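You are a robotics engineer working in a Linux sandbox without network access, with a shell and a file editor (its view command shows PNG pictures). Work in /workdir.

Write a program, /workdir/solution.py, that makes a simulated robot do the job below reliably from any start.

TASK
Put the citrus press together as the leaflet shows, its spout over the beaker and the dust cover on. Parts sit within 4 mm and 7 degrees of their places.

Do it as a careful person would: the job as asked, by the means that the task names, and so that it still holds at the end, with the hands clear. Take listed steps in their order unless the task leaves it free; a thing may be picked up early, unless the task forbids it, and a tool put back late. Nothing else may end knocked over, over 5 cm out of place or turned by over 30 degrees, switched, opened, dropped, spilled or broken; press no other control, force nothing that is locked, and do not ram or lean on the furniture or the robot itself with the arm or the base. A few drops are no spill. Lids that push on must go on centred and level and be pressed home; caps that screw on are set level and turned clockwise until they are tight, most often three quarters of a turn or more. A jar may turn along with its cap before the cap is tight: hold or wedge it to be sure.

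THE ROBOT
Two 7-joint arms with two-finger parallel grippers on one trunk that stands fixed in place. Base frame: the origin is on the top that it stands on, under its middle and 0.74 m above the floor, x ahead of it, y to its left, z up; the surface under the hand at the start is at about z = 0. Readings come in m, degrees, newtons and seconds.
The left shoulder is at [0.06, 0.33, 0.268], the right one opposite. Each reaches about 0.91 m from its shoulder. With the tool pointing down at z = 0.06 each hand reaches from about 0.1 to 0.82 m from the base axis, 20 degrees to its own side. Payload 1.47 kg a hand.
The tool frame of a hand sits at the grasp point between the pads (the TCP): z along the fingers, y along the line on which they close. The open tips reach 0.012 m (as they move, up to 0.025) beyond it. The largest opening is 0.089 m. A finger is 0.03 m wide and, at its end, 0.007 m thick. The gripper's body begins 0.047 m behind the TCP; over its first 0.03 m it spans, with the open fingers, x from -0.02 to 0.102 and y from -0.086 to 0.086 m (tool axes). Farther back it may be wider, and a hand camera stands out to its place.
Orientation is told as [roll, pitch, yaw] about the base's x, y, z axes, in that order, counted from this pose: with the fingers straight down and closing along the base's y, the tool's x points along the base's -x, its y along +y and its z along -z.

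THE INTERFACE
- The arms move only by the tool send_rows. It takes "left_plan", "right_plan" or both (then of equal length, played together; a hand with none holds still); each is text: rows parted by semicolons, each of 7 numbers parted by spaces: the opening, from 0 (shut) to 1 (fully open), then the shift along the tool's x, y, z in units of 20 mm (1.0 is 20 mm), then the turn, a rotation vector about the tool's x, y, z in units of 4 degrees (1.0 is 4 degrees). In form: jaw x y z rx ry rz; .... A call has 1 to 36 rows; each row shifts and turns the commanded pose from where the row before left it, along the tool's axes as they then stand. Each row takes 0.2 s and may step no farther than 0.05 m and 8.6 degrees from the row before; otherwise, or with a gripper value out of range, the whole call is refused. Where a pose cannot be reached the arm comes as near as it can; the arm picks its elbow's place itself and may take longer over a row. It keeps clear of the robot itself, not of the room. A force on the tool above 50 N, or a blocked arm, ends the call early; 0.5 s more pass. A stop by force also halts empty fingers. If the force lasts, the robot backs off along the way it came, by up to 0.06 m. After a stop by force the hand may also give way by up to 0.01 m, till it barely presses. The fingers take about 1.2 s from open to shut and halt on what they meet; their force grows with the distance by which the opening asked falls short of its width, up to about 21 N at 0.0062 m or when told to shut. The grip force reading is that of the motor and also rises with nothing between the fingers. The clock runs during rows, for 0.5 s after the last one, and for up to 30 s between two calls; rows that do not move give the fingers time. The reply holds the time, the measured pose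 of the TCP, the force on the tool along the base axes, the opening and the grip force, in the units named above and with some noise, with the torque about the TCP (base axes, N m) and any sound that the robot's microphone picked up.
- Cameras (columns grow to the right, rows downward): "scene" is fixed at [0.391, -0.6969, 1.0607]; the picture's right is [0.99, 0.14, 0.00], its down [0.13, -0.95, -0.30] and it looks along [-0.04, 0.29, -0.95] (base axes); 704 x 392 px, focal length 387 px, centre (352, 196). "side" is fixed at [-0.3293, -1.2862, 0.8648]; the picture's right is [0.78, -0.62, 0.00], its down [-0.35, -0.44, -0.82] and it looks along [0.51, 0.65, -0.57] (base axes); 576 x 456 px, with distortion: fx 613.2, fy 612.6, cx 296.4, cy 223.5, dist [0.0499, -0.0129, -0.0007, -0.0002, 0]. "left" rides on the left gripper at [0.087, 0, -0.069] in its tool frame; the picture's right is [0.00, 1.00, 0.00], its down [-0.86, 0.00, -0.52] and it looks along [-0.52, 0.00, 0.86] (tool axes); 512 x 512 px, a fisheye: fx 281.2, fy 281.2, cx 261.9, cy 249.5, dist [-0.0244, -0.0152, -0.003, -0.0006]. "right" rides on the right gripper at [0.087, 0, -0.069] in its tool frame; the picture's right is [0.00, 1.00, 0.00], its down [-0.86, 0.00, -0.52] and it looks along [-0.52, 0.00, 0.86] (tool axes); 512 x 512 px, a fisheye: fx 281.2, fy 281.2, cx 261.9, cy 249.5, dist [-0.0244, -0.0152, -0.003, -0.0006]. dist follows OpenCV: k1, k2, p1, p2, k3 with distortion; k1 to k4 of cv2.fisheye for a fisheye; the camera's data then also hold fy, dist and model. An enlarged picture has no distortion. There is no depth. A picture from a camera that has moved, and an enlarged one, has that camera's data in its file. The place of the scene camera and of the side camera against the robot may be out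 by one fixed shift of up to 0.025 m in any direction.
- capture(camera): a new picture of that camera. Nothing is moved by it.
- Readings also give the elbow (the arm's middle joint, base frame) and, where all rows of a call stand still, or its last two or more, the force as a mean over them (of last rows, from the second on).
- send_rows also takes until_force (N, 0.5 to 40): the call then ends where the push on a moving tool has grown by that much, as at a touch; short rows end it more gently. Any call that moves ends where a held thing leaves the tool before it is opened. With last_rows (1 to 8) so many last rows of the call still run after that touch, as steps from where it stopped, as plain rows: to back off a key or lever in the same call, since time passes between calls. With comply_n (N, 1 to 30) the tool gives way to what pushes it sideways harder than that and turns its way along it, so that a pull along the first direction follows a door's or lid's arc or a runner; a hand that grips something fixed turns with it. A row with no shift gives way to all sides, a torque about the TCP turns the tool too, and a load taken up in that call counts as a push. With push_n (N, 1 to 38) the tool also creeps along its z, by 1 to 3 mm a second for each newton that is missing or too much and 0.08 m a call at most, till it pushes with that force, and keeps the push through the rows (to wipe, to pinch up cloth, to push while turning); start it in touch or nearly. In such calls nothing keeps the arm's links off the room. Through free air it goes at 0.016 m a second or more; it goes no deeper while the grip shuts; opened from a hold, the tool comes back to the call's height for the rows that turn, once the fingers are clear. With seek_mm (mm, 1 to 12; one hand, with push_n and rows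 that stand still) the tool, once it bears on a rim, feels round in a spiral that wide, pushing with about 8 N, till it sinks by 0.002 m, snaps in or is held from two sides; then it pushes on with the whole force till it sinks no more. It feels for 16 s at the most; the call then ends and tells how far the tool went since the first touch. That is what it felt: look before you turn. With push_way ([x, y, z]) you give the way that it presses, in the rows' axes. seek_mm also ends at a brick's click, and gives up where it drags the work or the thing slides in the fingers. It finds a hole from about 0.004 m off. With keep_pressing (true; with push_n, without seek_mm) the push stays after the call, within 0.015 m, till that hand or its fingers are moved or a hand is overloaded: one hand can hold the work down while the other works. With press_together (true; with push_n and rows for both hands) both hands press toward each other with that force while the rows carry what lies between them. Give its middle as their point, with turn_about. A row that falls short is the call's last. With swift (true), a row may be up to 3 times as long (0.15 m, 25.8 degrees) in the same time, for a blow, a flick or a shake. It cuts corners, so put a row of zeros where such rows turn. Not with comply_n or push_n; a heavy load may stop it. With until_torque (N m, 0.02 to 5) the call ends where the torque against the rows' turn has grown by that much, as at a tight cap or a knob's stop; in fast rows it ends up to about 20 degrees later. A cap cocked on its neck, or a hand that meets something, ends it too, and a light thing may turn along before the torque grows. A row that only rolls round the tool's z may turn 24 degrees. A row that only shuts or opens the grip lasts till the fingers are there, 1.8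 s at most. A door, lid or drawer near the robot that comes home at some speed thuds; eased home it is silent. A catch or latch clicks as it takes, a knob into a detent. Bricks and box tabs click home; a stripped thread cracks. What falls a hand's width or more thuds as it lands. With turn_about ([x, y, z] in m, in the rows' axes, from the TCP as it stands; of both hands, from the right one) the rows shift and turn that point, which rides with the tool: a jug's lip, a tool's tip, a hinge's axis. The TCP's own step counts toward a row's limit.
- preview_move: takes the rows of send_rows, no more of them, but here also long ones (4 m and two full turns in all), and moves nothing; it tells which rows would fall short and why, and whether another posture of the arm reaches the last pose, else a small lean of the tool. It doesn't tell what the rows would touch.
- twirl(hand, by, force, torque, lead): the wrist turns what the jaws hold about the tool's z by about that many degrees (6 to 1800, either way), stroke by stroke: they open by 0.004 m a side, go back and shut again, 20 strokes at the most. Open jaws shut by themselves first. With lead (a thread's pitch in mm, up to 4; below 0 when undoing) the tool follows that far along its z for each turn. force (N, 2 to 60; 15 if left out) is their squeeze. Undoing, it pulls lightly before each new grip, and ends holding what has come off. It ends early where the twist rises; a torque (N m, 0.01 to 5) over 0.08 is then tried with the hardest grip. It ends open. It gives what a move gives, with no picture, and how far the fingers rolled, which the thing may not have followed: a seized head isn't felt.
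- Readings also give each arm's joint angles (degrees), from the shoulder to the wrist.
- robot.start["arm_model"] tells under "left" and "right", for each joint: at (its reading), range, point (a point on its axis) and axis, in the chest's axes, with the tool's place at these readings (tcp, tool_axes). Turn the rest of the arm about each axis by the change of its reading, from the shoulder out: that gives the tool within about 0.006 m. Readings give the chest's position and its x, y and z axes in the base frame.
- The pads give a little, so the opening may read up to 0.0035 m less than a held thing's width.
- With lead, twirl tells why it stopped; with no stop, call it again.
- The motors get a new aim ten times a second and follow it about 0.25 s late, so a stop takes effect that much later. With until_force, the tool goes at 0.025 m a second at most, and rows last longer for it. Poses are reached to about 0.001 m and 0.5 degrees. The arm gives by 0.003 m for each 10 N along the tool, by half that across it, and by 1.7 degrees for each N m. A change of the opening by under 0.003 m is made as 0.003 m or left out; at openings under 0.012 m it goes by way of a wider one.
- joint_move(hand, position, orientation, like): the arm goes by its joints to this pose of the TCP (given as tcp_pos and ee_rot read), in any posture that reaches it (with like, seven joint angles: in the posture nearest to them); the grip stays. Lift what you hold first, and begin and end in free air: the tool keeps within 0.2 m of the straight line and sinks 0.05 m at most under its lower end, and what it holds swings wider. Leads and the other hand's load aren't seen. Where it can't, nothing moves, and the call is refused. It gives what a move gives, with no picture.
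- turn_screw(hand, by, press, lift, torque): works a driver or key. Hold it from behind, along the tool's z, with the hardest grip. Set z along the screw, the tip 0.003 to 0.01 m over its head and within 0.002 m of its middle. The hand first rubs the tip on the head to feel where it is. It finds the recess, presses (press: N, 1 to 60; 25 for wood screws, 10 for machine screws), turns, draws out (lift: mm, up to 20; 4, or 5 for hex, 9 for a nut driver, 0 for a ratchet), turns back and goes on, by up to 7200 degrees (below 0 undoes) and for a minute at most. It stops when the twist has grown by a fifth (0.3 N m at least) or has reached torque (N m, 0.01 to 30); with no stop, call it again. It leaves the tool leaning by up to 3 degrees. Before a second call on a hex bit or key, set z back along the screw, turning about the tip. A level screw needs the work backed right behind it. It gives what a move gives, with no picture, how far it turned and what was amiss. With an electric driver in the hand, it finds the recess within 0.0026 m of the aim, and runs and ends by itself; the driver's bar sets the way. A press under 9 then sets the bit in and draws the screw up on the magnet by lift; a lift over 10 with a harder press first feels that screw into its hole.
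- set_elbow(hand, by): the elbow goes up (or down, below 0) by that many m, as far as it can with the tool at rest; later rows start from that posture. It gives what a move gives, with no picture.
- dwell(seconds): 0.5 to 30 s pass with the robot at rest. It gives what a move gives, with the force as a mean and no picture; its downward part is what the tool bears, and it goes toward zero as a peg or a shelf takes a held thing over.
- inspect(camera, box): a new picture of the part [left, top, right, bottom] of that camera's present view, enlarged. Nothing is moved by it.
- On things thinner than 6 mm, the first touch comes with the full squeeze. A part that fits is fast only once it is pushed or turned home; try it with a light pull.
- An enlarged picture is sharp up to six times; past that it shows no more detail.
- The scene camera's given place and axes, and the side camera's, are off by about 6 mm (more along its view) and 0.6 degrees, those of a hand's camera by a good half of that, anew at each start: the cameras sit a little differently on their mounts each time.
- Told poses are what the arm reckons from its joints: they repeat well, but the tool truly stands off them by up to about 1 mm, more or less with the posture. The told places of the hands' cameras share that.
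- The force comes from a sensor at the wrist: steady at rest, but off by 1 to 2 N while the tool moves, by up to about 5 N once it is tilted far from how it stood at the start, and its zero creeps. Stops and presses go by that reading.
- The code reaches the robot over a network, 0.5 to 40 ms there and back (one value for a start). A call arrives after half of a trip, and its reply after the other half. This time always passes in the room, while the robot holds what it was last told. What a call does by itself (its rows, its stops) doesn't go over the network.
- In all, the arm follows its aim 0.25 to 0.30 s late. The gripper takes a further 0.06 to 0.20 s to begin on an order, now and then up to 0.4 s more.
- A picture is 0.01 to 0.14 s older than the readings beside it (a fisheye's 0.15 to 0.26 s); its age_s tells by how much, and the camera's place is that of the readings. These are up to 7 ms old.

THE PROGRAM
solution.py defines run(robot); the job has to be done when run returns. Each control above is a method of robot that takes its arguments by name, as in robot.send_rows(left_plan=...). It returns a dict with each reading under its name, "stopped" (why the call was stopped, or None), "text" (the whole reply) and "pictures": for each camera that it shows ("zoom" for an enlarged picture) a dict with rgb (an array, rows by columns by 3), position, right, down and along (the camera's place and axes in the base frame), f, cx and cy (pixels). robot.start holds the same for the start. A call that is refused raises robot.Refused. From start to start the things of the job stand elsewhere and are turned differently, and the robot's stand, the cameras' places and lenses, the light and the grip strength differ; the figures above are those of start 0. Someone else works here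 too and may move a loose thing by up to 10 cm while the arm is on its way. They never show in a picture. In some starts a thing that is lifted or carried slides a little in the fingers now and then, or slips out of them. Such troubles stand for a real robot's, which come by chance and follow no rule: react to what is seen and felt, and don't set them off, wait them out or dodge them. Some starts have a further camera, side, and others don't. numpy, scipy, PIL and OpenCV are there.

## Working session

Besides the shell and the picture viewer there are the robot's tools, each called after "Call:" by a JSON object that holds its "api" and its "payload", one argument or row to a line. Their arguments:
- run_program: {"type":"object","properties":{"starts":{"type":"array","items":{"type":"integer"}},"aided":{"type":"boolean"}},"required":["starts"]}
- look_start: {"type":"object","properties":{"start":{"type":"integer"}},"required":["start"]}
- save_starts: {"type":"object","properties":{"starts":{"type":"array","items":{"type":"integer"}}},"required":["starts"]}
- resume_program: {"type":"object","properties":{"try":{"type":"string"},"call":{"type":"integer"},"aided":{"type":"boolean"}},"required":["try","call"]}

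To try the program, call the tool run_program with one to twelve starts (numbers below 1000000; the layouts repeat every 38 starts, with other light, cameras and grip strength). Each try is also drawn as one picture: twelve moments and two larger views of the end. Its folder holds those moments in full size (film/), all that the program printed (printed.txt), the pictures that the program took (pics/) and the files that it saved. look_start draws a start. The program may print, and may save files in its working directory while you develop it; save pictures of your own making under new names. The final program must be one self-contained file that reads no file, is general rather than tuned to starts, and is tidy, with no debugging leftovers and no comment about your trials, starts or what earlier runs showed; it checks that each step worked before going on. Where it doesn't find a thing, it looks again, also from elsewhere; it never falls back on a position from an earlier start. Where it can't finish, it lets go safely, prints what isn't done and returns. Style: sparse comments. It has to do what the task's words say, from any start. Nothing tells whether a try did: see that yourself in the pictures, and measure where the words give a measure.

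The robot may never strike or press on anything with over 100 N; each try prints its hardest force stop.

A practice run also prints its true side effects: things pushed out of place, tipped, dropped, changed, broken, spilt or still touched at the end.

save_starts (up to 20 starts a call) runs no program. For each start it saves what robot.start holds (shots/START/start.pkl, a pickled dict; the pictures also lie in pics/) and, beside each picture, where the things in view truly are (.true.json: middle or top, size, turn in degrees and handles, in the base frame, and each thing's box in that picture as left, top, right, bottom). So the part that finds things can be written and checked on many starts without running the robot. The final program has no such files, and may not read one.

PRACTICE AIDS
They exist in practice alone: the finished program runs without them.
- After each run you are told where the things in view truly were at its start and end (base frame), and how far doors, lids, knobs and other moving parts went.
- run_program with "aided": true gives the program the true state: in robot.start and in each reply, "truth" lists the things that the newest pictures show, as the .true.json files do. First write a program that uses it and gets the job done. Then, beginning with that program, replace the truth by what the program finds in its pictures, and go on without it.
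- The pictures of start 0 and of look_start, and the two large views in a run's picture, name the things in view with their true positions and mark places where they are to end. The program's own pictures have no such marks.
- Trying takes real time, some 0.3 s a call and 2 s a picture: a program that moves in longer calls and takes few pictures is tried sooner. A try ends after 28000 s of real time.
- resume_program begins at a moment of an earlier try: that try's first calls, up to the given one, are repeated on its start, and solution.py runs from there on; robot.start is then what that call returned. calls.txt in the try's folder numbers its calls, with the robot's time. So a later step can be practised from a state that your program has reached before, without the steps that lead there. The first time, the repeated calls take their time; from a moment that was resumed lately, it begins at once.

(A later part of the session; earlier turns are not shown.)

```bash
cd /workdir; cat runs/013_start6/log.txt
```

```text
[24 34s] found base [(0.39, 0.44, -0.13)] ERR[1.0 0.2 0.0 y0.2]
[24 34s] found dish [(0.46, 0.36, 0.08), (0.01, 0.45, 0.51)] ERR[0.7 -0.0 0.0]
[24 34s] found beaker [(0.35, 0.28, -0.09), (0.16, 0.26, 0.52)] ERR[0.8 -1.4 0.0]
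[24 34s] found spindle [(0.38, 0.31, 0.2), (0.08, 0.62, -0.54)] ERR[0.6 1.2 0.0 y-5.2]
[24 34s] found bowl [(0.37, 0.56, 0.2), (0.03, 0.58, -0.65)] ERR[1.0 0.4 0.0 y-1.3]
[24 34s] found strainer [(0.29, 0.29, 0.3), (0.05, 0.08, 0.32)] ERR[0.2 0.0 0.0]
[24 34s] found paddle [(0.33, 0.19, 0.1), (0.01, 0.47, 0.51)] ERR[0.0 1.2 0.0 y0.2]
[24 34s] found small cone [(0.33, 0.28, -0.2), (0.17, 0.44, 0.52)] ERR[0.2 0.3 0.0]
[24 34s] found large cone [(0.43, 0.41, -0.27), (0.42, 0.41, -0.27)] ERR[-0.5 0.4 0.0]
[24 34s] found cover [(0.32, 0.13, -0.1), (0.05, 0.54, 0.66)] ERR[0.4 0.4 0.0]
[24 34s] WAY dish 0.6 right 0 8 False
[29 68s] calib view [0.86] (1.7 -0.5 1.2|0.0 0.0 -0.1)
[32 72s] calib view [0.84] (1.7 -0.1 1.4|0.0 0.0 -0.0)
[35 76s] calib view [0.78] (-0.2 0.5 1.6|0.0 0.0 -0.1)
[38 81s] calib view [0.79] (-0.7 -1.5 1.5|0.0 0.0 0.2)
[41 84s] calib view [0.8] (-0.2 -1.1 1.3|0.0 0.0 0.1)
[41 84s] calibrated right [0.86 0.83 0.79 0.79 0.81] (5.4 -3.4 4.1|0.2 0.3 -0.2) ERR[0.4 0.9 0.0 y0.3]
[48 94s] look dish 0.81 (-0.3 0.1 0.0|0.0 0.0 0.1) ERR[0.4 0.1 0.0]
[50 96s] look dish 0.79 (-0.3 -0.5 0.0|0.0 0.0 -0.1) ERR[0.1 -0.4 0.0]
[53 100s] closed on dish width 7.3 off (0.5 -0.0 0.0|0.1 -0.1 0.4) [-0.1  0.4  0. ]
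[54 100s] ref [0.76] (-0.3 -0.1 -0.1|-0.1 0.1 -0.4) bias (-0.0 0.2 0.2|-0.0 0.0 -0.0)
[58 106s] press 0.69 (-0.4 -0.0 0.0|0.0 0.0 -0.1) ERR[0.8 0.9 0.0 y0.2]
[60 107s] load dish 0.69/0.73 width 7.3 (0.2 0.1 -0.1|0.0 0.0 -0.0) ERR[-0.3 0.3 -0.3]
[62 112s] touch dish True short 0.2 [-0.2  0.   0. ] ERR[-0.5 0.0 0.2]
[65 115s] SEATED dish 0.81 (0.3 0.2 0.0|-0.0 -0.4 -34.5) ERR[0.6 0.1 0.0] REL[-0.1 -103.0 6.0 y-172 t0]
[65 115s] WAY beaker 0.3 right 0 57 False
[72 125s] look beaker 0.81 (-1.5 1.4 0.0|0.0 0.0 -0.0) ERR[-0.7 0.0 0.0]
[74 127s] look beaker 0.66 (-0.2 0.2 0.0|0.0 0.0 -0.1) ERR[-0.9 0.2 0.0]
[77 133s] closed on beaker width 56.3 off (0.1 0.4 0.1|0.0 -0.4 0.1) [-0.4  0.4  0.2]
[78 133s] ref [0.56] (0.2 -0.7 -0.1|-0.0 0.4 -0.1) bias (0.1 0.0 1.0|0.0 0.0 -0.0)
[82 138s] press 0.83 (0.2 0.2 0.0|0.0 0.0 -0.0) ERR[0.6 0.8 0.0 y0.2]
[82 138s]   anchor dish [0.82] (0.2 0.1 -0.0|-0.0 -0.0 -0.0) ERR[0.6 -0.1 0.0]
[84 140s] load beaker 0.61/0.57 width 56.3 (0.7 -0.3 0.3|0.0 -0.0 0.0) ERR[-0.2 -0.3 0.7]
[86 146s] touch beaker True short -0.0 [-0.6  0.   0.4] ERR[-0.3 0.1 -0.0]
[89 149s] SEATED beaker 0.72 (0.9 -1.4 0.0|-0.2 -0.1 -3.1) ERR[0.3 0.0 0.0] REL[-2.1 -103.0 10.0 y-179 t0]
[89 149s] WAY spindle 0.1 right 0 10 False
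[96 160s] look spindle 0.85 (-0.3 -0.4 0.0|0.0 0.0 5.3) ERR[0.5 0.7 0.0 y0.1]
[98 162s] look spindle 0.88 (-0.1 -0.2 0.0|0.0 0.0 0.1) ERR[0.4 0.5 0.0 y0.2]
[101 168s] closed on spindle width 9.9 off (-0.2 -0.2 0.7|0.0 0.0 0.0) [-0.2  0.1 -0.2]
[102 168s] ref [0.68] (0.6 -0.5 -0.7|0.0 0.0 -0.0) bias (-0.0 0.0 -0.0|0.0 0.0 0.0)
[106 174s] press 0.63 (0.3 -0.2 0.0|0.0 0.0 -0.0) ERR[0.2 1.0 0.0 y0.2]
[108 176s] load spindle 0.70/0.68 width 9.9 (0.1 0.1 -0.9|-0.0 0.0 -0.0) ERR[-0.0 0.3 0.4 y0.2]
[110 181s] touch spindle True short 1.7 [-0.5 -0.1  0.4] ERR[0.5 -0.2 1.7 y0.2]
[113 184s] SEATED spindle 0.84 (0.7 -0.3 0.0|-0.3 0.1 -0.0) ERR[0.6 0.6 0.0 y0.2] REL[-0.3 0.0 103.0 y-180 t0]
[113 184s] WAY bowl 0.2 left 0 29 False
[122 199s] calib view [0.74] (-0.4 1.3 1.0|0.0 0.0 0.1)
[125 203s] calib view [0.69] (-0.8 0.9 1.4|0.0 0.0 0.1)
[128 209s] calib view [0.67] (1.2 -0.7 1.5|0.0 0.0 -0.2)
[131 214s] calib view [0.65] (2.8 0.9 3.4|0.0 0.0 -0.2)
[134 218s] calib view [0.72] (2.2 0.5 2.9|0.0 0.0 -0.1)
[134 218s] calibrated left [0.7  0.64 0.67 0.69 0.73] (-1.6 0.2 6.8|-0.0 0.3 0.0) ERR[-0.8 -0.1 0.0 y-0.1]
[139 228s] look bowl 0.74 (0.8 -1.5 0.0|0.0 0.0 0.8) ERR[-0.4 -0.6 0.0 y-0.5]
[141 230s] look bowl 0.71 (-0.2 -0.0 0.0|0.0 0.0 2.8) ERR[-0.4 -0.4 0.0 y2.2]
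[144 236s] closed on bowl width 26.8 off (-0.3 0.2 -0.0|-0.4 -0.2 0.1) [-0.3  0.1 -0.5]
[145 236s] ref [0.73] (1.2 -0.0 0.0|0.4 0.2 -0.2) bias (0.0 -0.0 -0.2|0.0 0.0 -0.0)
[149 242s] press 0.74 (0.2 -0.1 0.0|0.0 0.0 0.0) ERR[-1.0 0.0 0.0 y-0.1]
[149 242s]   anchor spindle [0.74] (-0.1 0.0 0.0|-0.0 -0.0 0.0) ERR[-0.7 -0.2 0.0 y-0.2]
[151 245s] load bowl 0.71/0.72 width 26.8 (0.1 1.1 -0.2|-0.0 0.0 0.0) ERR[-0.9 -0.4 0.5 y7.6]
[154 255s] touch bowl True short 2.5 [-0.8  0.4  0.9] ERR[-0.4 -0.3 3.5 y7.7 tilt3]
[155 257s] pushed bowl {} short 2.5 [-1.7  2.   7.4] ERR[-0.2 -0.6 3.5 y7.8 tilt3] {}
[157 275s] pushed bowl {'seek_mm': 3} short 1.9 [ 6.  -0.1  5. ] ERR[0.4 -0.8 2.9 y7.3 tilt3] z of: [180.0, -210.0]
the left tool went since the first touch: [-0.0015, 0.0003, -0.0007]
chest position: [0.0001, -0.0, 0.2681]
chest axes: [[1.0, 0.0, 0.0001], [0.0, 1.0, 0.0], [-0.0001, 0.0, 1.0]]
[161 280s] SEATED bowl 0.34 (-1.0 1.2 0.0|0.7 2.8 54.1) ERR[0.9 -0.8 1.0 y65.9 tilt3] REL[0.3 0.7 94.0 y-12 t3]
[161 280s] NOT SEATED [0.68] (0.4 -0.4 2.2|-2.2 2.1 54.1)
[161 280s] WAY bowl 0.1 left 0 29 False
[168 289s] look bowl 0.66 (0.2 -0.3 0.0|0.0 0.0 -0.6) ERR[-0.9 0.8 3.2 y65.4 tilt3]
[170 291s] look bowl 0.68 (-0.0 -0.3 -0.0|-0.2 -0.1 4.3) ERR[-1.2 1.0 3.2 y69.7 tilt3]
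[173 297s] closed on bowl width 28.4 off (0.4 -0.5 0.0|0.0 -0.0 -0.2) [ 0.7  0.1 -0.3]
[174 297s] ref [0.72] (0.2 0.6 -0.0|0.4 0.7 16.0) bias (0.0 0.0 0.2|-0.0 -0.0 0.0)
[178 303s] press 0.62 (-0.3 0.2 0.0|0.0 0.0 0.0) ERR[-0.7 -1.2 0.0 y-0.1]
[178 303s]   anchor spindle [0.46] (0.3 -0.2 -0.0|-0.0 -0.0 0.0) ERR[-0.1 -0.7 0.0 y-0.2]
[180 305s] load bowl 0.71/0.66 width 28.4 (-0.0 0.7 0.0|-0.0 -0.0 0.0) ERR[-0.2 -0.9 -0.4 y53.9]
[183 316s] touch bowl True short -0.3 [-1.2  0.7 -0.3] ERR[-0.9 -0.5 -0.3 y54.0]
[186 319s] SEATED bowl 0.69 (-0.0 -0.3 0.0|0.0 0.1 -9.9) ERR[-0.9 -1.0 0.0 y44.0] REL[-1.1 0.5 95.0 y-54 t0]
[186 319s] NOT SEATED [0.69] (0.0 -0.2 -0.2|0.2 -0.1 -9.9)
[186 319s] WAY bowl 0.0 left 0 29 False
[193 329s] look bowl 0.64 (0.3 -0.1 0.0|-0.0 -0.0 -1.8) ERR[-1.2 -0.9 -0.2 y42.2]
[195 331s] look bowl 0.66 (-0.2 0.0 0.0|0.0 0.0 1.6) ERR[-1.1 -0.9 -0.2 y43.8]
[198 337s] closed on bowl width 28.8 off (-0.3 0.4 -0.5|-0.0 0.4 -0.3) [-0.2  1.6  0. ]
[199 337s] ref [0.7] (-0.4 0.7 0.5|0.1 -0.4 -7.8) bias (-0.0 0.0 0.2|0.0 -0.0 -0.0)
[203 342s] press 0.61 (0.3 0.2 0.0|0.0 0.0 0.0) ERR[-1.0 -1.4 0.0 y-0.1]
[203 342s]   anchor spindle [0.66] (-1.0 -0.1 -0.0|-0.0 -0.0 0.0) ERR[-0.6 -0.9 0.0 y-0.1]
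[205 344s] load bowl 0.70/0.63 width 28.8 (0.1 0.2 -0.3|-0.0 0.0 -0.0) ERR[-0.9 -0.3 -0.0 y51.9]
[208 355s] touch bowl True short -0.1 [-0.1  0.1 -1.7] ERR[-0.6 -0.5 -0.1 y51.8]
[211 358s] SEATED bowl 0.65 (-0.3 -0.5 0.0|-0.0 0.1 -5.2) ERR[-0.6 -0.4 0.0 y46.7] REL[0.5 -0.0 95.0 y-52 t0]
[211 358s] WAY strainer 0.3 left 0 6 False
[218 369s] look strainer 0.70 (-0.5 -0.5 0.0|0.0 0.0 0.0) ERR[-0.3 -0.5 0.0]
[220 371s] look strainer 0.65 (-0.4 0.1 0.0|0.0 0.0 0.1) ERR[-0.7 -0.4 0.0]
[223 376s] closed on strainer width 5.5 off (0.1 -0.5 -0.4|0.2 0.2 -0.0) [-0.5 -0.2 -0.4]
[224 376s] ref [0.51] (0.4 0.2 0.2|-0.2 -0.2 -0.0) bias (-0.5 0.2 -0.6|-0.0 -0.0 -0.0)
[228 382s] press 0.68 (0.9 0.1 0.0|0.0 0.0 -0.0) ERR[-1.9 -0.5 0.0 y-0.1]
[228 382s]   anchor spindle [0.72] (-0.4 0.1 -0.0|-0.0 -0.0 0.0) ERR[-0.9 -0.7 0.0 y-0.1]
[230 385s] load strainer 0.53/0.52 width 5.5 (-0.5 0.7 -0.3|0.0 -0.0 0.0) ERR[-0.7 0.0 0.4 tilt1]
[232 392s] touch strainer True short -0.1 [-0.7  0.4  0. ] ERR[0.2 -0.7 0.9 tilt1]
[235 396s] SEATED strainer 0.68 (-0.6 0.6 0.0|-0.1 0.4 49.2) ERR[-0.8 -0.7 0.0] REL[1.7 -0.0 126.0 y142 t0]
[235 396s] WAY paddle 0.2 right 0 26 False
[244 416s] look paddle 0.84 (-0.4 -1.1 0.0|0.0 0.0 -0.1) ERR[0.5 0.1 0.0 y0.1]
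[246 418s] look paddle 0.84 (-0.2 0.1 0.0|0.0 0.0 -0.1) ERR[0.3 0.1 0.0 y-0.0]
[249 422s] closed on paddle width 26.0 off (0.3 0.6 1.1|-0.3 0.1 -0.0) [-0.3  0.   0.2]
[250 422s] ref [0.8] (-0.4 -0.2 -1.1|0.3 -0.1 -0.2) bias (0.2 -0.0 0.2|0.0 0.0 0.0)
[254 429s] press 0.71 (-1.2 -1.2 0.0|0.0 0.0 0.0) ERR[-0.7 0.7 0.0 y-0.1]
[254 429s]   anchor spindle [0.74] (-0.1 -0.0 -0.0|-0.0 -0.0 0.0) ERR[0.6 0.4 0.0 y-0.1]
[256 431s] load paddle 0.73/0.80 width 26.0 (-0.3 0.5 -0.0|0.0 0.0 -0.0) ERR[-0.0 0.6 0.6 y0.1]
[258 437s] touch paddle True short 0.1 [-0.4  0.   0.2] ERR[-0.1 0.3 0.1 y-0.0]
[261 441s] SEATED paddle 0.81 (0.5 0.4 0.0|-0.0 -0.1 0.1) ERR[0.1 0.7 0.0 y0.0] REL[-0.3 0.0 134.0 y0 t0]
[261 441s] WAY small cone 0.2 left 0 40 False
[270 459s] look small cone 0.71 (-1.0 -0.8 0.0|0.0 0.0 0.0) ERR[-0.8 -0.4 0.0]
[272 461s] look small cone 0.71 (0.1 0.1 0.0|0.0 0.0 0.0) ERR[-0.7 -0.4 0.0]
[275 467s] closed on small cone width 39.6 off (0.0 -0.2 -0.1|-0.0 0.1 0.0) [-0.7 -0.2  0. ]
[276 467s] ref [0.68] (-0.1 0.8 0.1|0.0 -0.1 -0.0) bias (-0.1 0.1 -0.1|-0.0 0.0 0.0)
[280 474s] press 0.64 (1.1 1.0 0.0|0.0 0.0 -0.1) ERR[-1.8 -0.3 0.0 y-0.2]
[280 474s]   anchor spindle [0.58] (0.0 -0.1 -0.0|0.0 0.0 -0.0) ERR[-0.4 -0.8 0.0 y-0.2]
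[282 476s] load small cone 0.72/0.69 width 39.6 (-0.1 0.2 -0.2|-0.0 0.0 -0.0) ERR[-0.6 -1.0 0.3]
[284 479s] touch small cone True short 9.7 [-0.8  0.1  0.7] ERR[-1.0 -0.9 -0.3]
[285 480s] pushed small cone {} short 9.6 [-1.6  2.2  8.2] ERR[-0.9 -0.6 0.6] {}
[288 484s] touch small cone True short 9.6 [-0.4 -0.2  0.4] ERR[-0.5 -0.3 0.6]
[290 487s] touch small cone True short 9.3 [-0.5 -0.1  0.5] ERR[-0.8 -0.6 0.3]
[292 490s] touch small cone True short 8.9 [-0.6  0.2  0.8] ERR[-0.9 -0.8 -0.1]
[294 495s] touch small cone True short 0.2 [-0.4  0.3  1. ] ERR[-0.9 -1.1 0.2]
[297 498s] SEATED small cone 0.60 (0.2 0.2 0.0|0.1 0.1 27.9) ERR[-0.3 -0.5 0.0] REL[0.7 -0.0 146.0 y-5 t0]
[297 498s] WAY large cone 0.2 right 0 57 False
[306 515s] look large cone 0.67 (0.5 -0.0 0.0|0.0 0.0 -0.0) ERR[-0.1 0.4 0.0]
[308 516s] look large cone 0.60 (-0.6 0.0 0.0|0.0 0.0 -0.0) ERR[-0.6 0.4 0.0]
[311 523s] closed on large cone width 55.2 off (0.5 0.2 -1.0|0.4 -0.0 -0.4) [-0.1  0.4 -0.1]
[312 523s] ref [0.54] (-0.1 -0.4 1.0|-0.4 0.0 0.4) bias (0.4 0.3 0.9|-0.0 0.0 -0.0)
[316 529s] press 0.63 (-1.3 -0.8 0.0|0.0 0.0 0.1) ERR[-0.5 0.5 0.0 y-0.1]
[316 529s]   anchor small cone [0.62] (-0.2 0.4 -0.0|-0.0 0.0 0.0) ERR[0.6 0.4 0.0]
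[318 531s] load large cone 0.61/0.61 width 55.2 (-0.1 0.1 0.3|0.0 0.0 0.0) ERR[-0.0 0.6 0.1]
[320 538s] touch large cone True short 1.8 [0.  0.4 0.2] ERR[-0.1 0.5 2.8]
[323 541s] SEATED large cone 0.58 (0.6 0.6 0.0|-0.1 -0.1 -0.2) ERR[0.1 1.0 0.0] REL[-0.3 0.0 149.0 y105 t0]
[323 541s] WAY cover 0.2 left 0 26 False
[332 558s] look cover 0.57 (-1.0 -0.5 0.0|0.0 0.0 -0.0) ERR[-0.6 -0.1 0.0]
[334 560s] look cover 0.62 (0.2 0.1 0.0|0.0 0.0 0.0) ERR[-0.4 0.0 0.0]
[337 565s] closed on cover width 25.5 off (0.3 -0.4 -0.6|0.0 -0.1 0.0) [-0.6 -0.2  0.1]
[338 565s] ref [0.58] (-0.1 0.9 0.6|-0.0 0.1 -0.1) bias (-0.0 0.0 -0.1|0.0 0.0 -0.0)
[342 571s] press 0.63 (1.1 1.0 0.0|0.0 0.0 -0.2) ERR[-1.6 -0.6 0.0 y-0.3]
[342 571s]   anchor large cone [0.41] (-0.1 -0.1 -0.0|0.0 -0.0 0.0) ERR[-1.1 -0.2 0.0]
[344 574s] load cover 0.55/0.58 width 25.5 (-0.1 0.5 0.0|-0.0 -0.0 0.0) ERR[-1.2 -0.3 -0.1]
[346 580s] touch cover True short -0.3 [-0.4 -0.3  0. ] ERR[-0.2 -0.3 -0.3 tilt1]
[349 583s] SEATED cover 0.60 (0.3 0.1 0.0|-0.2 -0.1 -5.7) ERR[-0.9 -1.0 0.0] REL[-0.3 -1.0 140.0 y128 t0]
[351 585s] DONE dishREL[-0.1 -103.0 6.0 y-172 t0] beakerREL[-2.1 -103.0 10.0 y-179 t0] spindleREL[-0.3 0.0 103.0 y-180 t0] bowlREL[0.7 -0.3 95.0 y-53 t0] strainerREL[-0.3 1.0 126.0 y144 t0] paddleREL[-0.3 0.0 134.0 y0 t0] small coneREL[0.7 -0.0 146.0 y-5 t0] large coneREL[-0.3 0.0 149.0 y105 t0] coverREL[-0.3 -1.0 140.0 y128 t0]
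```

```bash
cd /workdir; cat runs/013_start4/log.txt
```

```text
[24 32s] found base [(0.39, 0.42, 0.04)] ERR[1.3 2.4 0.0 y0.1]
[24 32s] found dish [(0.4, 0.19, -0.17), (0.06, 0.43, 0.43)] ERR[1.9 0.5 0.0]
[24 32s] found beaker [(0.38, 0.43, -0.35), (0.16, 0.25, 0.52)] ERR[4.0 0.0 0.0]
[24 32s] found spindle [(0.39, 0.24, -0.02), (0.23, 0.46, 0.31)] ERR[1.1 1.2 0.0 y4.7]
[24 32s] found bowl [(0.52, 0.46, 0.31), (0.0, 0.72, 0.79)] ERR[0.5 3.0 0.0 y0.5]
[24 32s] found strainer [(0.37, 0.28, 0.23), (0.04, 0.07, -0.3)] ERR[0.4 3.0 0.0]
[24 32s] found paddle [(0.37, 0.16, 0.06), (0.06, 0.2, -0.2)] ERR[1.2 1.8 0.0 y1.1]
[24 32s] found small cone [(0.33, 0.33, -0.11), (0.13, 0.48, 0.5)] ERR[2.0 1.1 0.0]
[24 32s] found large cone [(0.31, 0.31, -0.24), (0.15, 0.25, 0.6)] ERR[3.4 -0.2 0.0]
[24 32s] found cover [(0.36, 0.44, -0.15)] ERR[2.3 2.3 0.0]
[24 32s] WAY dish 0.7 left 0 8 False
[31 69s] calib view [0.78] (1.3 -0.3 1.0|0.0 0.0 -0.2)
[34 72s] calib view [0.75] (2.8 -0.3 1.0|0.0 0.0 -0.3)
[37 77s] calib view [0.77] (0.5 -0.8 1.4|0.0 0.0 -0.1)
[40 81s] calib view [0.74] (0.8 -2.8 1.1|0.0 0.0 -0.0)
[43 84s] calib view [0.81] (1.1 -2.4 0.5|0.0 0.0 0.0)
[43 84s] calibrated left [0.78 0.74 0.77 0.74 0.8 ] (-0.8 1.7 10.3|-0.3 -0.3 -0.0) ERR[-0.1 0.8 0.0 y-0.6]
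[50 94s] look dish 0.73 (-1.9 -0.0 0.0|0.0 0.0 -0.1) ERR[-0.0 0.5 0.0]
[52 96s] look dish 0.62 (-0.4 0.2 0.0|0.0 0.0 -0.1) ERR[-0.4 0.7 0.0]
[55 101s] closed on dish width 7.3 off (-0.1 0.6 -0.6|0.3 0.1 0.4) [ 0.2  0.1 -0.1]
[56 101s] ref [0.63] (-0.3 -0.7 0.8|-0.3 -0.1 -0.3) bias (-0.1 -0.4 0.5|0.0 0.0 -0.0)
[60 107s] press 0.58 (1.6 -0.6 0.0|0.0 0.0 0.0) ERR[-0.6 -0.8 0.0 y-0.5]
[62 109s] load dish 0.70/0.62 width 7.3 (-0.8 -0.4 -0.4|-0.0 0.0 -0.0) ERR[0.9 -0.3 -0.4]
[64 113s] touch dish True short -0.1 [ 0.7 -0.2  0.6] ERR[1.1 -0.3 -0.1]
[67 116s] SEATED dish 0.72 (-1.2 -0.3 0.0|0.1 0.3 -16.1) ERR[0.1 1.0 0.0] REL[-0.4 -103.1 6.0 y157 t0]
[67 116s] WAY beaker 0.4 right 0 57 False
[76 133s] calib view [0.74] (1.1 0.7 1.2|0.0 0.0 0.6)
[79 136s] calib view [0.74] (1.6 0.8 1.8|0.0 0.0 0.6)
[82 140s] calib view [0.74] (-0.5 2.5 1.1|0.0 0.0 0.3)
[85 145s] calib view [0.68] (-2.9 0.3 2.1|0.0 0.0 0.5)
[88 148s] calib view [0.7] (-2.9 -0.3 2.5|0.0 0.0 0.6)
[88 148s] calibrated right [0.74 0.74 0.73 0.68 0.7 ] (-3.9 0.3 -1.4|-0.0 0.2 -0.5) ERR[-0.2 -0.1 0.0 y0.0]
[95 159s] look beaker 0.74 (-4.0 0.4 0.0|0.0 0.0 -0.0) ERR[-0.0 0.5 0.0]
[97 161s] look beaker 0.58 (-0.2 -0.2 0.0|0.0 0.0 -0.1) ERR[-0.3 0.3 0.0]
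[100 166s] closed on beaker width 55.7 off (-0.4 -0.6 -0.3|-0.2 0.1 0.3) [0.2 0.2 0.7]
[101 166s] ref [0.49] (0.2 -0.3 0.3|0.2 -0.1 -0.3) bias (0.5 -0.2 0.5|-0.0 0.0 -0.0)
[105 173s] press 0.71 (0.3 0.4 0.0|0.0 0.0 -0.0) ERR[0.3 -0.4 0.0 y0.0]
[105 173s]   anchor dish [0.66] (0.2 -0.1 0.0|0.0 -0.0 -0.0) ERR[0.8 0.3 0.0]
[107 175s] load beaker 0.43/0.49 width 55.7 (0.8 -0.8 2.3|-0.0 -0.0 -0.0) ERR[0.5 -0.4 2.1]
[109 180s] touch beaker True short 2.1 [-0.3  0.   0.4] ERR[0.5 -0.2 2.1]
[112 184s] SEATED beaker 0.63 (-1.2 0.5 0.0|-0.1 0.1 0.5) ERR[-0.3 -0.2 0.0] REL[-0.4 -103.1 10.0 y81 t0]
[112 184s] WAY spindle 0.2 right 0 10 False
[119 193s] look spindle 0.75 (-1.0 1.6 0.0|0.0 0.0 -4.5) ERR[0.2 -0.4 0.0 y0.2]
[121 195s] look spindle 0.74 (0.2 0.0 0.0|0.0 0.0 -0.1) ERR[0.0 -0.2 0.0 y0.1]
[124 201s] closed on spindle width 9.9 off (0.8 0.2 -0.1|-0.2 -0.1 -0.1) [ 0.1  0.3 -0.2]
[125 201s] ref [0.61] (-0.8 -0.2 0.1|0.2 0.1 0.0) bias (-0.0 -0.3 0.4|-0.0 0.0 -0.0)
[129 206s] press 0.73 (-0.2 -0.4 0.0|0.0 0.0 -0.0) ERR[-0.2 -0.2 0.0 y0.0]
[131 208s] load spindle 0.61/0.60 width 9.9 (0.1 0.3 -1.3|0.0 0.0 -0.0) ERR[0.0 -0.1 -0.0 y0.3]
[133 212s] touch spindle True short 0.0 [0.3 0.2 0.7] ERR[-0.2 0.2 0.0 y-0.2]
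[136 216s] SEATED spindle 0.75 (0.3 -0.5 0.0|0.1 -0.1 -0.1) ERR[0.2 -0.1 0.0 y-0.1] REL[-0.2 0.1 103.0 y-90 t0]
[136 216s] WAY bowl 0.2 left 0 29 False
[145 233s] look bowl 0.70 (0.3 -2.2 0.0|0.0 0.0 -0.7) ERR[0.5 0.7 0.0 y-0.1]
[147 235s] look bowl 0.46 (-0.3 -0.4 0.0|0.0 0.0 -0.4) ERR[0.2 0.4 0.0 y-0.6]
[150 241s] closed on bowl width 27.9 off (-0.1 0.2 -0.3|-0.4 0.1 -0.2) [0.4 0.3 0.2]
[151 241s] ref [0.62] (-0.4 -1.1 0.3|0.4 -0.1 -0.2) bias (0.2 0.0 0.6|-0.0 -0.0 -0.0)
[155 247s] press 0.70 (-0.9 -0.2 0.0|0.0 0.0 -0.3) ERR[-0.4 0.7 0.0 y-0.3]
[155 247s]   anchor spindle [0.64] (-0.1 0.1 -0.0|-0.0 -0.0 -0.0) ERR[-0.1 0.7 0.0 y-0.4]
[157 249s] load bowl 0.51/0.70 width 26.8 (-1.5 -0.9 0.3|0.0 -0.0 -0.0) ERR[-0.0 0.4 1.4 y-7.1 tilt1]
[160 260s] touch bowl True short 4.4 [0.7 0.8 0.6] ERR[-0.5 -0.4 1.4 y-7.2 tilt1]
[161 262s] pushed bowl {} short 3.7 [0.1 2.4 6.5] ERR[-0.5 -0.5 2.7 y-7.4 tilt2] {}
[163 280s] pushed bowl {'seek_mm': 3} short 2.9 [4.1 1.7 4.8] ERR[0.1 1.0 4.9 y-7.6 tilt3] of: [120.0, -230.0]
the left tool went since the first touch: [-0.0011, 0.0005, -0.0012]
chest position: [0.0002, 0.0001, 0.2681]
chest axes: [[1.0, 0.0, 0.0001], [0.0, 1.0, 0.0], [-0.0001, 0.0, 1.0]]
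[166 285s] press 0.70 (0.2 -0.2 0.0|0.0 0.0 -0.1) ERR[0.4 0.5 0.0 y-0.4]
[166 285s]   anchor spindle [0.61] (-0.1 0.2 -0.0|0.0 0.0 0.0) ERR[-0.4 0.5 0.0 y-3.5]
[168 287s] load bowl 0.48/0.70 width 26.8 (1.4 -1.0 0.7|-2.1 -3.2 0.3) ERR[-1.1 -1.3 6.6 y-7.2 tilt4]
[170 298s] touch bowl True short 5.2 [ 0.1  0.4 -0.1] ERR[-0.5 -0.2 1.2 y-7.4 tilt1]
[171 299s] pushed bowl {} short 4.7 [-1.5  2.5  7. ] ERR[-0.2 0.8 1.7 y-6.5 tilt1] {}
   [173 t=316.4] send_rows STOP stopped in row 4 (left hand): it sank and bears again, or is held from two sides; the commanded pose is now the measured one
[173 316s] pushed bowl {'seek_mm': 3} short 3.1 [-0.1 -0.2  0.7] ERR[-0.6 -0.2 5.1 y-7.1 tilt4] 01, 0.2681]
chest axes: [[1.0, 0.0, 0.0], [0.0, 1.0, 0.0], [0.0, 0.0, 1.0]]
stopped in row 4 (left hand): it sank and bears again, or is held from two sides; the commanded pose is now the measured one
[176 321s] press 0.72 (-0.1 -0.2 0.0|0.0 0.0 -0.1) ERR[0.3 0.5 0.0 y-0.5]
[176 321s]   anchor spindle [0.62] (-0.2 0.1 0.0|-0.0 -0.0 -0.0) ERR[-0.5 0.4 0.0 y-0.6]
[178 324s] load bowl 0.42/0.70 width 26.8 (1.7 -0.5 0.1|-1.4 -2.8 0.0) ERR[-0.5 -1.7 4.5 y-7.6 tilt3]
[180 333s] touch bowl True short 13.7 [ 0.2  0.3 -1.1] ERR[-0.4 -0.2 10.7 y-7.6 tilt2]
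[181 334s] pushed bowl {} short 11.3 [0.7 0.8 4.3] ERR[0.0 -0.6 6.3 y-7.6] {}
   [183 t=346.9] send_rows STOP stopped in row 4 (left hand): it sank and bears again, or is held from two sides; the commanded pose is now the measured one
[183 347s] pushed bowl {'seek_mm': 3} short 8.2 [-0.2  0.1  0.6] ERR[-0.3 -0.3 9.2 y-7.3 tilt3] 01, 0.2681]
chest axes: [[1.0, 0.0, 0.0], [0.0, 1.0, 0.0], [0.0, 0.0, 1.0]]
stopped in row 4 (left hand): it sank and bears again, or is held from two sides; the commanded pose is now the measured one
[185 352s] MISHAP the bowl does not go home TRUE [0.409, 0.102, 0.222] z[0.196, 0.249] tilt 2 yaw -79.0
[189 358s] load bowl 0.51/0.70 width 26.8 (0.5 1.5 -10.0|1.0 -0.7 -2.3) ERR[0.6 0.9 3.4 y-9.5 tilt2]
[216 398s] found bowl [(0.36, 0.46, 0.21), (0.36, 0.46, 0.21)] ERR[0.6 0.8 0.0 y-1.0]
[216 398s] found strainer [(0.3, 0.28, 0.22), (0.03, 0.07, 0.3)] ERR[0.5 2.2 0.0]
[216 398s] found paddle [(0.35, 0.16, 0.06), (0.05, 0.55, 0.6)] ERR[0.5 1.2 0.0 y-2.0]
[216 398s] found small cone [(0.32, 0.33, -0.11), (0.15, 0.44, 0.52)] ERR[0.6 0.3 0.0]
[216 398s] found large cone [(0.33, 0.31, -0.24), (0.16, 0.25, 0.6)] ERR[-1.7 2.1 0.0]
[216 398s] found cover [(0.33, 0.44, -0.15)] ERR[0.2 0.8 0.0]
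[216 398s]    after TRUE [0.464, 0.192, 0.023] z[0.0, 0.045] tilt 0 yaw 10.0
[216 398s] WAY bowl 0.2 left 0 29 False
[223 425s] look bowl 0.70 (-0.1 0.0 0.0|0.0 0.0 0.2) ERR[0.5 0.8 0.0 y-0.8]
[225 427s] look bowl 0.65 (-0.4 -0.2 0.0|0.0 0.0 -0.1) ERR[0.1 0.5 0.0 y-0.9]
[228 433s] closed on bowl width 27.9 off (-0.8 0.1 0.2|0.1 -0.3 0.3) [0.6 0.  0.3]
[229 433s] ref [0.69] (0.8 -1.0 -0.2|-0.1 0.3 -0.0) bias (0.1 0.0 0.5|-0.0 -0.0 -0.0)
[233 439s] press 0.72 (-0.3 0.2 0.0|0.0 0.0 0.1) ERR[0.4 0.8 0.0 y-0.4]
[233 439s]   anchor spindle [0.64] (0.1 0.1 -0.0|0.0 0.0 0.0) ERR[-0.3 1.0 0.0 y-0.5]
[235 442s] load bowl 0.69/0.71 width 27.9 (-0.7 -1.4 0.9|0.0 -0.0 0.0) ERR[0.0 0.2 1.2 y-0.7]
[238 452s] touch bowl True short 0.7 [-0.3 -0.2  0.5] ERR[0.0 -0.2 0.7 y-0.3]
[241 456s] SEATED bowl 0.67 (0.1 0.3 0.0|-0.0 0.1 -0.1) ERR[0.0 0.5 0.0 y-0.5] REL[-0.5 1.1 95.0 y0 t0]
[241 456s] WAY strainer 0.2 left 0 6 False
[248 465s] look strainer 0.68 (-0.8 -0.2 0.0|0.0 0.0 -0.2) ERR[-0.3 2.0 0.0]
[250 467s] look strainer 0.65 (-0.3 -0.9 0.0|0.0 0.0 -0.1) ERR[-0.6 1.1 0.0]
[253 472s] closed on strainer width 5.5 off (-0.1 -0.7 -0.1|-0.2 -0.1 0.1) [0.3 0.  0.6]
[254 472s] ref [0.6] (-0.8 0.8 0.3|0.2 0.1 -0.1) bias (0.4 -0.0 0.6|-0.0 -0.0 -0.0)
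[258 477s] press 0.74 (-0.0 0.0 0.0|0.0 0.0 0.0) ERR[0.4 0.8 0.0 y-0.4]
[258 477s]   anchor spindle [0.74] (-0.1 0.0 0.0|0.0 0.0 0.0) ERR[-0.2 0.9 0.0 y-0.5]
[260 480s] load strainer 0.59/0.59 width 5.5 (0.6 -0.3 -0.2|0.0 -0.0 -0.0) ERR[-0.4 -0.3 0.6]
[262 487s] touch strainer True short -0.5 [ 0.7  0.5 -0.6] ERR[-1.5 -0.3 -0.5]
[265 491s] SEATED strainer 0.65 (2.0 -1.0 0.0|-0.1 -0.3 16.4) ERR[-0.1 0.7 0.0] REL[-1.0 3.2 126.0 y41 t0]
[265 491s] NOT SEATED [0.65] (2.0 -0.9 -0.1|0.1 -0.2 16.4)
[265 491s] WAY strainer 0.0 left 0 6 False
[272 498s] look strainer 0.69 (0.3 -0.6 -0.0|0.0 0.0 3.4) ERR[0.5 0.8 -0.1]
[274 501s] look strainer 0.59 (0.3 0.2 -0.0|-0.0 -0.0 -3.8) ERR[0.3 1.1 -0.1]
[277 506s] closed on strainer width 5.9 off (-0.2 1.2 0.1|-0.1 0.2 0.4) [-1.6 -1.4  0.5]
[278 506s] ref [0.55] (-1.1 -1.8 -0.3|0.1 -0.1 8.8) bias (-0.5 -0.1 0.6|0.0 -0.0 0.0)
[282 510s] press 0.61 (0.5 0.3 0.0|0.0 0.0 -0.0) ERR[0.7 0.3 0.0 y-0.4]
[282 510s]   anchor spindle [0.67] (-0.4 0.4 0.0|0.0 0.0 0.0) ERR[0.8 -0.0 0.0 y-0.5]
[284 512s] load strainer 0.48/0.54 width 5.9 (-0.3 0.2 -0.1|-0.0 0.0 0.0) ERR[0.9 0.6 1.5 tilt1]
[286 520s] touch strainer True short -0.3 [ 0.7  0.2 -1.1] ERR[1.1 0.7 -0.3]
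[289 523s] SEATED strainer 0.67 (-0.4 -0.9 0.0|-0.4 -0.1 67.5) ERR[1.2 0.1 0.0] REL[0.8 0.0 126.0 y35 t0]
[289 523s] WAY paddle 0.2 left 0 26 False
[296 532s] look paddle 0.75 (-0.1 0.6 0.0|0.0 0.0 1.7) ERR[0.2 0.7 0.0 y-0.3]
[298 534s] look paddle 0.75 (0.3 0.2 0.0|0.0 0.0 -0.1) ERR[-0.1 0.7 0.0 y-0.3]
[301 539s] closed on paddle width 26.0 off (0.3 -0.5 1.1|-0.2 -0.2 0.3) [0.7 0.  0.4]
[302 539s] ref [0.74] (-0.7 -0.7 -1.1|0.2 0.2 -0.3) bias (-0.8 -0.0 0.8|-0.0 -0.0 0.0)
[306 545s] press 0.68 (0.1 -1.0 0.0|0.0 0.0 0.0) ERR[-0.2 0.2 0.0 y-0.4]
[306 545s]   anchor spindle [0.72] (-0.0 -0.1 0.0|0.0 0.0 0.0) ERR[0.2 0.3 0.0 y-0.5]
[308 548s] load paddle 0.53/0.73 width 25.5 (0.8 0.7 0.1|-0.1 -1.5 0.8) ERR[0.4 2.0 -0.2 y-6.6]
[310 554s] touch paddle True short -0.0 [0.6 1.  0.6] ERR[0.4 1.4 1.0 y-6.4 tilt1]
[313 558s] SEATED paddle 0.56 (0.3 -0.2 0.0|0.2 -0.2 -0.1) ERR[0.5 0.6 0.0 y-7.6] REL[-0.2 0.1 134.0 y-173 t0]
[313 558s] WAY small cone 0.6 left 0 40 False
[320 567s] look small cone 0.68 (-0.4 0.6 0.0|0.0 0.0 -0.0) ERR[0.2 0.8 0.0]
[322 569s] look small cone 0.66 (-0.5 -0.0 0.0|0.0 0.0 -0.0) ERR[-0.3 0.8 0.0]
[325 576s] closed on small cone width 39.6 off (0.6 -0.0 -0.6|0.1 -0.3 0.0) [0.8 0.2 0.2]
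[326 576s] ref [0.56] (-0.7 -0.6 0.6|-0.1 0.3 -0.0) bias (0.4 -0.4 0.8|0.0 0.0 -0.0)
[330 582s] press 0.62 (-0.2 0.4 0.0|0.0 0.0 -0.0) ERR[0.2 0.4 0.0 y-0.5]
[330 582s]   anchor spindle [0.53] (0.0 -0.1 0.0|0.0 0.0 0.0) ERR[0.7 0.6 0.0 y-5.6]
[332 584s] load small cone 0.67/0.61 width 39.6 (-0.1 0.3 0.2|-0.0 0.0 -0.0) ERR[-0.1 1.1 0.5]
[334 588s] touch small cone True short -0.0 [0.5 0.7 0.9] ERR[-0.6 0.5 -0.0]
[337 592s] SEATED small cone 0.61 (0.0 0.0 0.0|-0.1 0.1 1.9) ERR[0.7 0.6 0.0] REL[-0.2 0.1 146.0 y-172 t0]
[337 592s] WAY large cone 0.2 left 0 57 False
[344 602s] look large cone 0.59 (1.8 -1.6 0.0|0.0 0.0 -0.0) ERR[0.1 0.5 0.0]
[346 604s] look large cone 0.57 (-0.2 -0.1 0.0|0.0 0.0 -0.0) ERR[-0.1 0.4 0.0]
[349 611s] closed on large cone width 56.3 off (-0.1 0.1 0.7|0.0 0.0 0.4) [1.  0.  0.2]
[350 611s] ref [0.47] (-0.1 -0.1 -0.7|0.0 0.0 -0.4) bias (0.0 -0.5 1.1|0.0 0.0 -0.0)
[354 618s] press 0.67 (0.2 -0.2 0.0|0.0 0.0 -0.0) ERR[0.0 0.2 0.0 y-0.5]
[354 618s]   anchor small cone [0.58] (-0.0 -0.2 -0.0|-0.0 -0.0 0.0) ERR[0.5 0.2 0.0]
[356 620s] load large cone 0.52/0.60 width 56.3 (0.6 -0.4 0.1|0.0 -0.0 0.0) ERR[0.1 0.4 0.3]
[358 628s] touch large cone True short -0.4 [0.9 0.9 0.2] ERR[0.1 0.1 0.6]
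[361 632s] SEATED large cone 0.50 (1.1 -0.9 0.0|0.1 -0.2 -1.2) ERR[0.9 0.4 0.0] REL[-0.1 1.1 149.0 y-53 t0]
[361 632s] WAY cover 0.0 left 0 26 False
[368 641s] look cover 0.58 (-0.4 -0.1 0.0|0.0 0.0 -0.1) ERR[-0.2 0.7 0.0]
[370 643s] look cover 0.54 (-0.2 -0.2 0.0|0.0 0.0 -0.1) ERR[-0.4 0.5 0.0]
[373 648s] closed on cover width 25.5 off (-0.2 -0.5 0.2|0.1 0.0 0.2) [ 1.1 -0.2  0.3]
[374 648s] ref [0.4] (0.3 -0.0 -0.2|-0.1 -0.0 -0.1) bias (0.5 0.0 0.7|0.0 0.0 0.0)
[378 655s] press 0.64 (-0.2 0.1 0.0|0.0 0.0 0.0) ERR[0.1 0.4 0.0 y-0.5]
[378 655s]   anchor large cone [0.4] (-0.3 0.2 0.0|-0.0 -0.0 -0.0) ERR[0.7 0.6 0.0]
[380 658s] load cover 0.58/0.49 width 25.5 (0.2 -0.1 -0.2|-0.0 0.0 0.0) ERR[-0.4 0.7 -0.1]
[382 664s] touch cover True short 0.2 [1.  0.6 0.5] ERR[-0.6 0.6 0.2]
[385 667s] SEATED cover 0.61 (0.7 -0.3 0.0|-0.1 0.1 3.2) ERR[0.4 1.3 0.0] REL[0.9 2.0 140.0 y0 t0]
[387 670s] DONE dishREL[-0.3 -102.1 6.0 y157 t0] beakerREL[-0.3 -102.1 10.0 y81 t0] spindleREL[-0.2 0.1 103.0 y-83 t0] bowlREL[-0.5 1.1 95.0 y0 t0] strainerREL[0.8 0.0 126.0 y36 t0] paddleREL[-0.2 0.1 134.0 y-168 t0] small coneREL[-0.1 1.1 146.0 y-172 t0] large coneREL[-0.1 1.1 149.0 y-53 t0] coverREL[0.9 2.0 140.0 y0 t0]
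```

```bash
cd /workdir; cat dev/pk2png.py dev/data.py dev/t_plan.py; ls runs/013_start6 | tr '\n' ' '; python3 dev/pk2png.py tmp/a.png 3 450 runs/013_start6/v0141.pkl runs/013_start6/v0151.pkl runs/013_start6/v0272.pkl runs/013_start4/v0157.pkl runs/013_start4/v0235.pkl runs/013_start4/v0308.pkl
```

```text
import sys,pickle,glob,cv2,numpy as np
def load(f):
    d=pickle.load(open(f,'rb')); p=d['pic']; p['rgb']=cv2.imdecode(p['png'],1); return d
if __name__=='__main__':
    out,cols,size=sys.argv[1],int(sys.argv[2]),int(sys.argv[3]); ims=[]
    for f in sys.argv[4:]:
        d=load(f); im=d['pic']['rgb']; k=size/max(im.shape[:2]); im=cv2.resize(im,None,fx=k,fy=k,interpolation=cv2.INTER_AREA); c=np.zeros((size,size,3),np.uint8); c[:im.shape[0],:im.shape[1]]=im
        cv2.putText(c,f.split('/')[-1][:-4]+' '+str(d['cam'])+' '+d['tag'],(3,12),0,0.45,(255,255,0),1); ims.append(c)
    while len(ims)%cols: ims.append(ims[0]*0)
    cv2.imwrite(out,np.vstack([np.hstack(ims[i:i+cols]) for i in range(0,len(ims),cols)])[...,::-1])
import sys,glob,pickle,os,time
sys.path.insert(0,'dev')
for f in sorted(glob.glob('src/[1234]*.py')): exec(compile(open(f).read(),f,'exec'))
from pk2png import load
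np.set_printoptions(precision=3,suppress=True,linewidth=200)
N={'citrus press base':'base','drip dish':'dish','juice beaker':'beaker','drive spindle':'spindle','spouted juice bowl':'bowl','pulp strainer':'strainer','pulp paddle':'paddle','small reamer cone':'small cone','large reamer cone':'large cone','dust cover':'cover'}
def tpose(t):
    return frame(*t['centre'][:2],t['foot_top_z'][0],t['yaw'])@frame(0,{'citrus press base':.04,'spouted juice bowl':.019}.get(t['name'],0))
def pics(run,tag=None):
    D=[dict(load(f),file=f) for f in sorted(glob.glob(run+'/v*.pkl'))]
    return [d for d in D if tag is None or d['tag'].startswith(tag)]
def draw(v,items,k=1,im=None,col=(255,0,255)):
    if im is None: im=cv2.resize(v.rgb,None,fx=k,fy=k,interpolation=cv2.INTER_CUBIC)
    for sh,T,*hid in items:
        P,D=v.visible_edges(sh,T,*hid)
        for u in (v.project(apply(T,P))+.5)*k-.5: cv2.circle(im,(int(round(u[0]*16)),int(round(u[1]*16))),12,col,-1,cv2.LINE_AA,4)
    return im
def save(ims,cols,f='tmp/a.png'):
    ims=list(ims)
    while len(ims)%cols: ims.append(ims[0]*0)
    cv2.imwrite(f,np.vstack([np.hstack(ims[i:i+cols]) for i in range(0,len(ims),cols)])[...,::-1])
def toolpose(d):
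    r=d['reading']; s=d['cam']; T=frame(*r[s+'_tcp_pos']); T[:3,:3]=Rotation.from_euler('xyz',r[s+'_ee_rot'],degrees=True).as_matrix()@np.diag([-1.,1,-1]); return T
def mkview(d,mount=np.eye(4)):
    v=View(d['pic'],mount,[(gripper_shape(d['reading'][d['cam']+'_gripper_width']),toolpose(d))]); v.side=d['cam']; return v
exec(open('dev/data.py').read())
import json
def truth(s):
    T={}
    for f in glob.glob('shots/%d/pics/*.true.json'%s):
        for t in json.load(open(f))['things']: T[t['name']]=t
    return T
for s in map(int,sys.argv[1:]):
    tr=truth(s); R=Room(); R.loose={N[n]:tpose(t) for n,t in tr.items() if n in N}
    ys=[T[1,3] for T in R.loose.values()]; R.span=(min(ys),max(ys))
    t=tr.get('leaflet'); R.easels=[frame(*t['centre'][:2],0,t['yaw'])@frame(0,-.094) if t else frame(.532,-.607,0,-90)]
    out=[]; last=['right']; t0=time.time()
    for name in SEATS:
        o=name[:5]
        for k in range(2):
            W=R.ways(name,last)
            if not W: o+=' NONE!!'; break
            c,g,spot=W[0]; last=[g.side]; o+=' %s%s %.1f'%(g.side[0].upper(),'%+d'%g.lean if g.lean else '',c)
            if spot is None: break
            o+='>(%.2f,%.2f)'%tuple(spot[:2,3]); R.loose[name]=spot
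        del R.loose[name]; R.fitted[name]=seat_of(name); out.append(o)
    print(s,'%.0fs'%(time.time()-t0),' | '.join(out))
calls.txt film film.png log.txt pics printed.txt solution.py v0007.pkl v0010.pkl v0013.pkl v0018.pkl v0021.pkl v0024.pkl v0029.pkl v0032.pkl v0035.pkl v0038.pkl v0041.pkl v0048.pkl v0050.pkl v0054.pkl v0058.pkl v0060.pkl v0065.pkl v0072.pkl v0074.pkl v0078.pkl v0082.pkl v0084.pkl v0089.pkl v0096.pkl v0098.pkl v0102.pkl v0106.pkl v0108.pkl v0113.pkl v0122.pkl v0125.pkl v0128.pkl v0131.pkl v0134.pkl v0139.pkl v0141.pkl v0145.pkl v0149.pkl v0151.pkl v0161.pkl v0168.pkl v0170.pkl v0174.pkl v0178.pkl v0180.pkl v0186.pkl v0193.pkl v0195.pkl v0199.pkl v0203.pkl v0205.pkl v0211.pkl v0218.pkl v0220.pkl v0224.pkl v0228.pkl v0230.pkl v0235.pkl v0244.pkl v0246.pkl v0250.pkl v0254.pkl v0256.pkl v0261.pkl v0270.pkl v0272.pkl v0276.pkl v0280.pkl v0282.pkl v0297.pkl v0306.pkl v0308.pkl v0312.pkl v0316.pkl v0318.pkl v0323.pkl v0332.pkl v0334.pkl v0338.pkl v0342.pkl v0344.pkl v0349.pkl 
```

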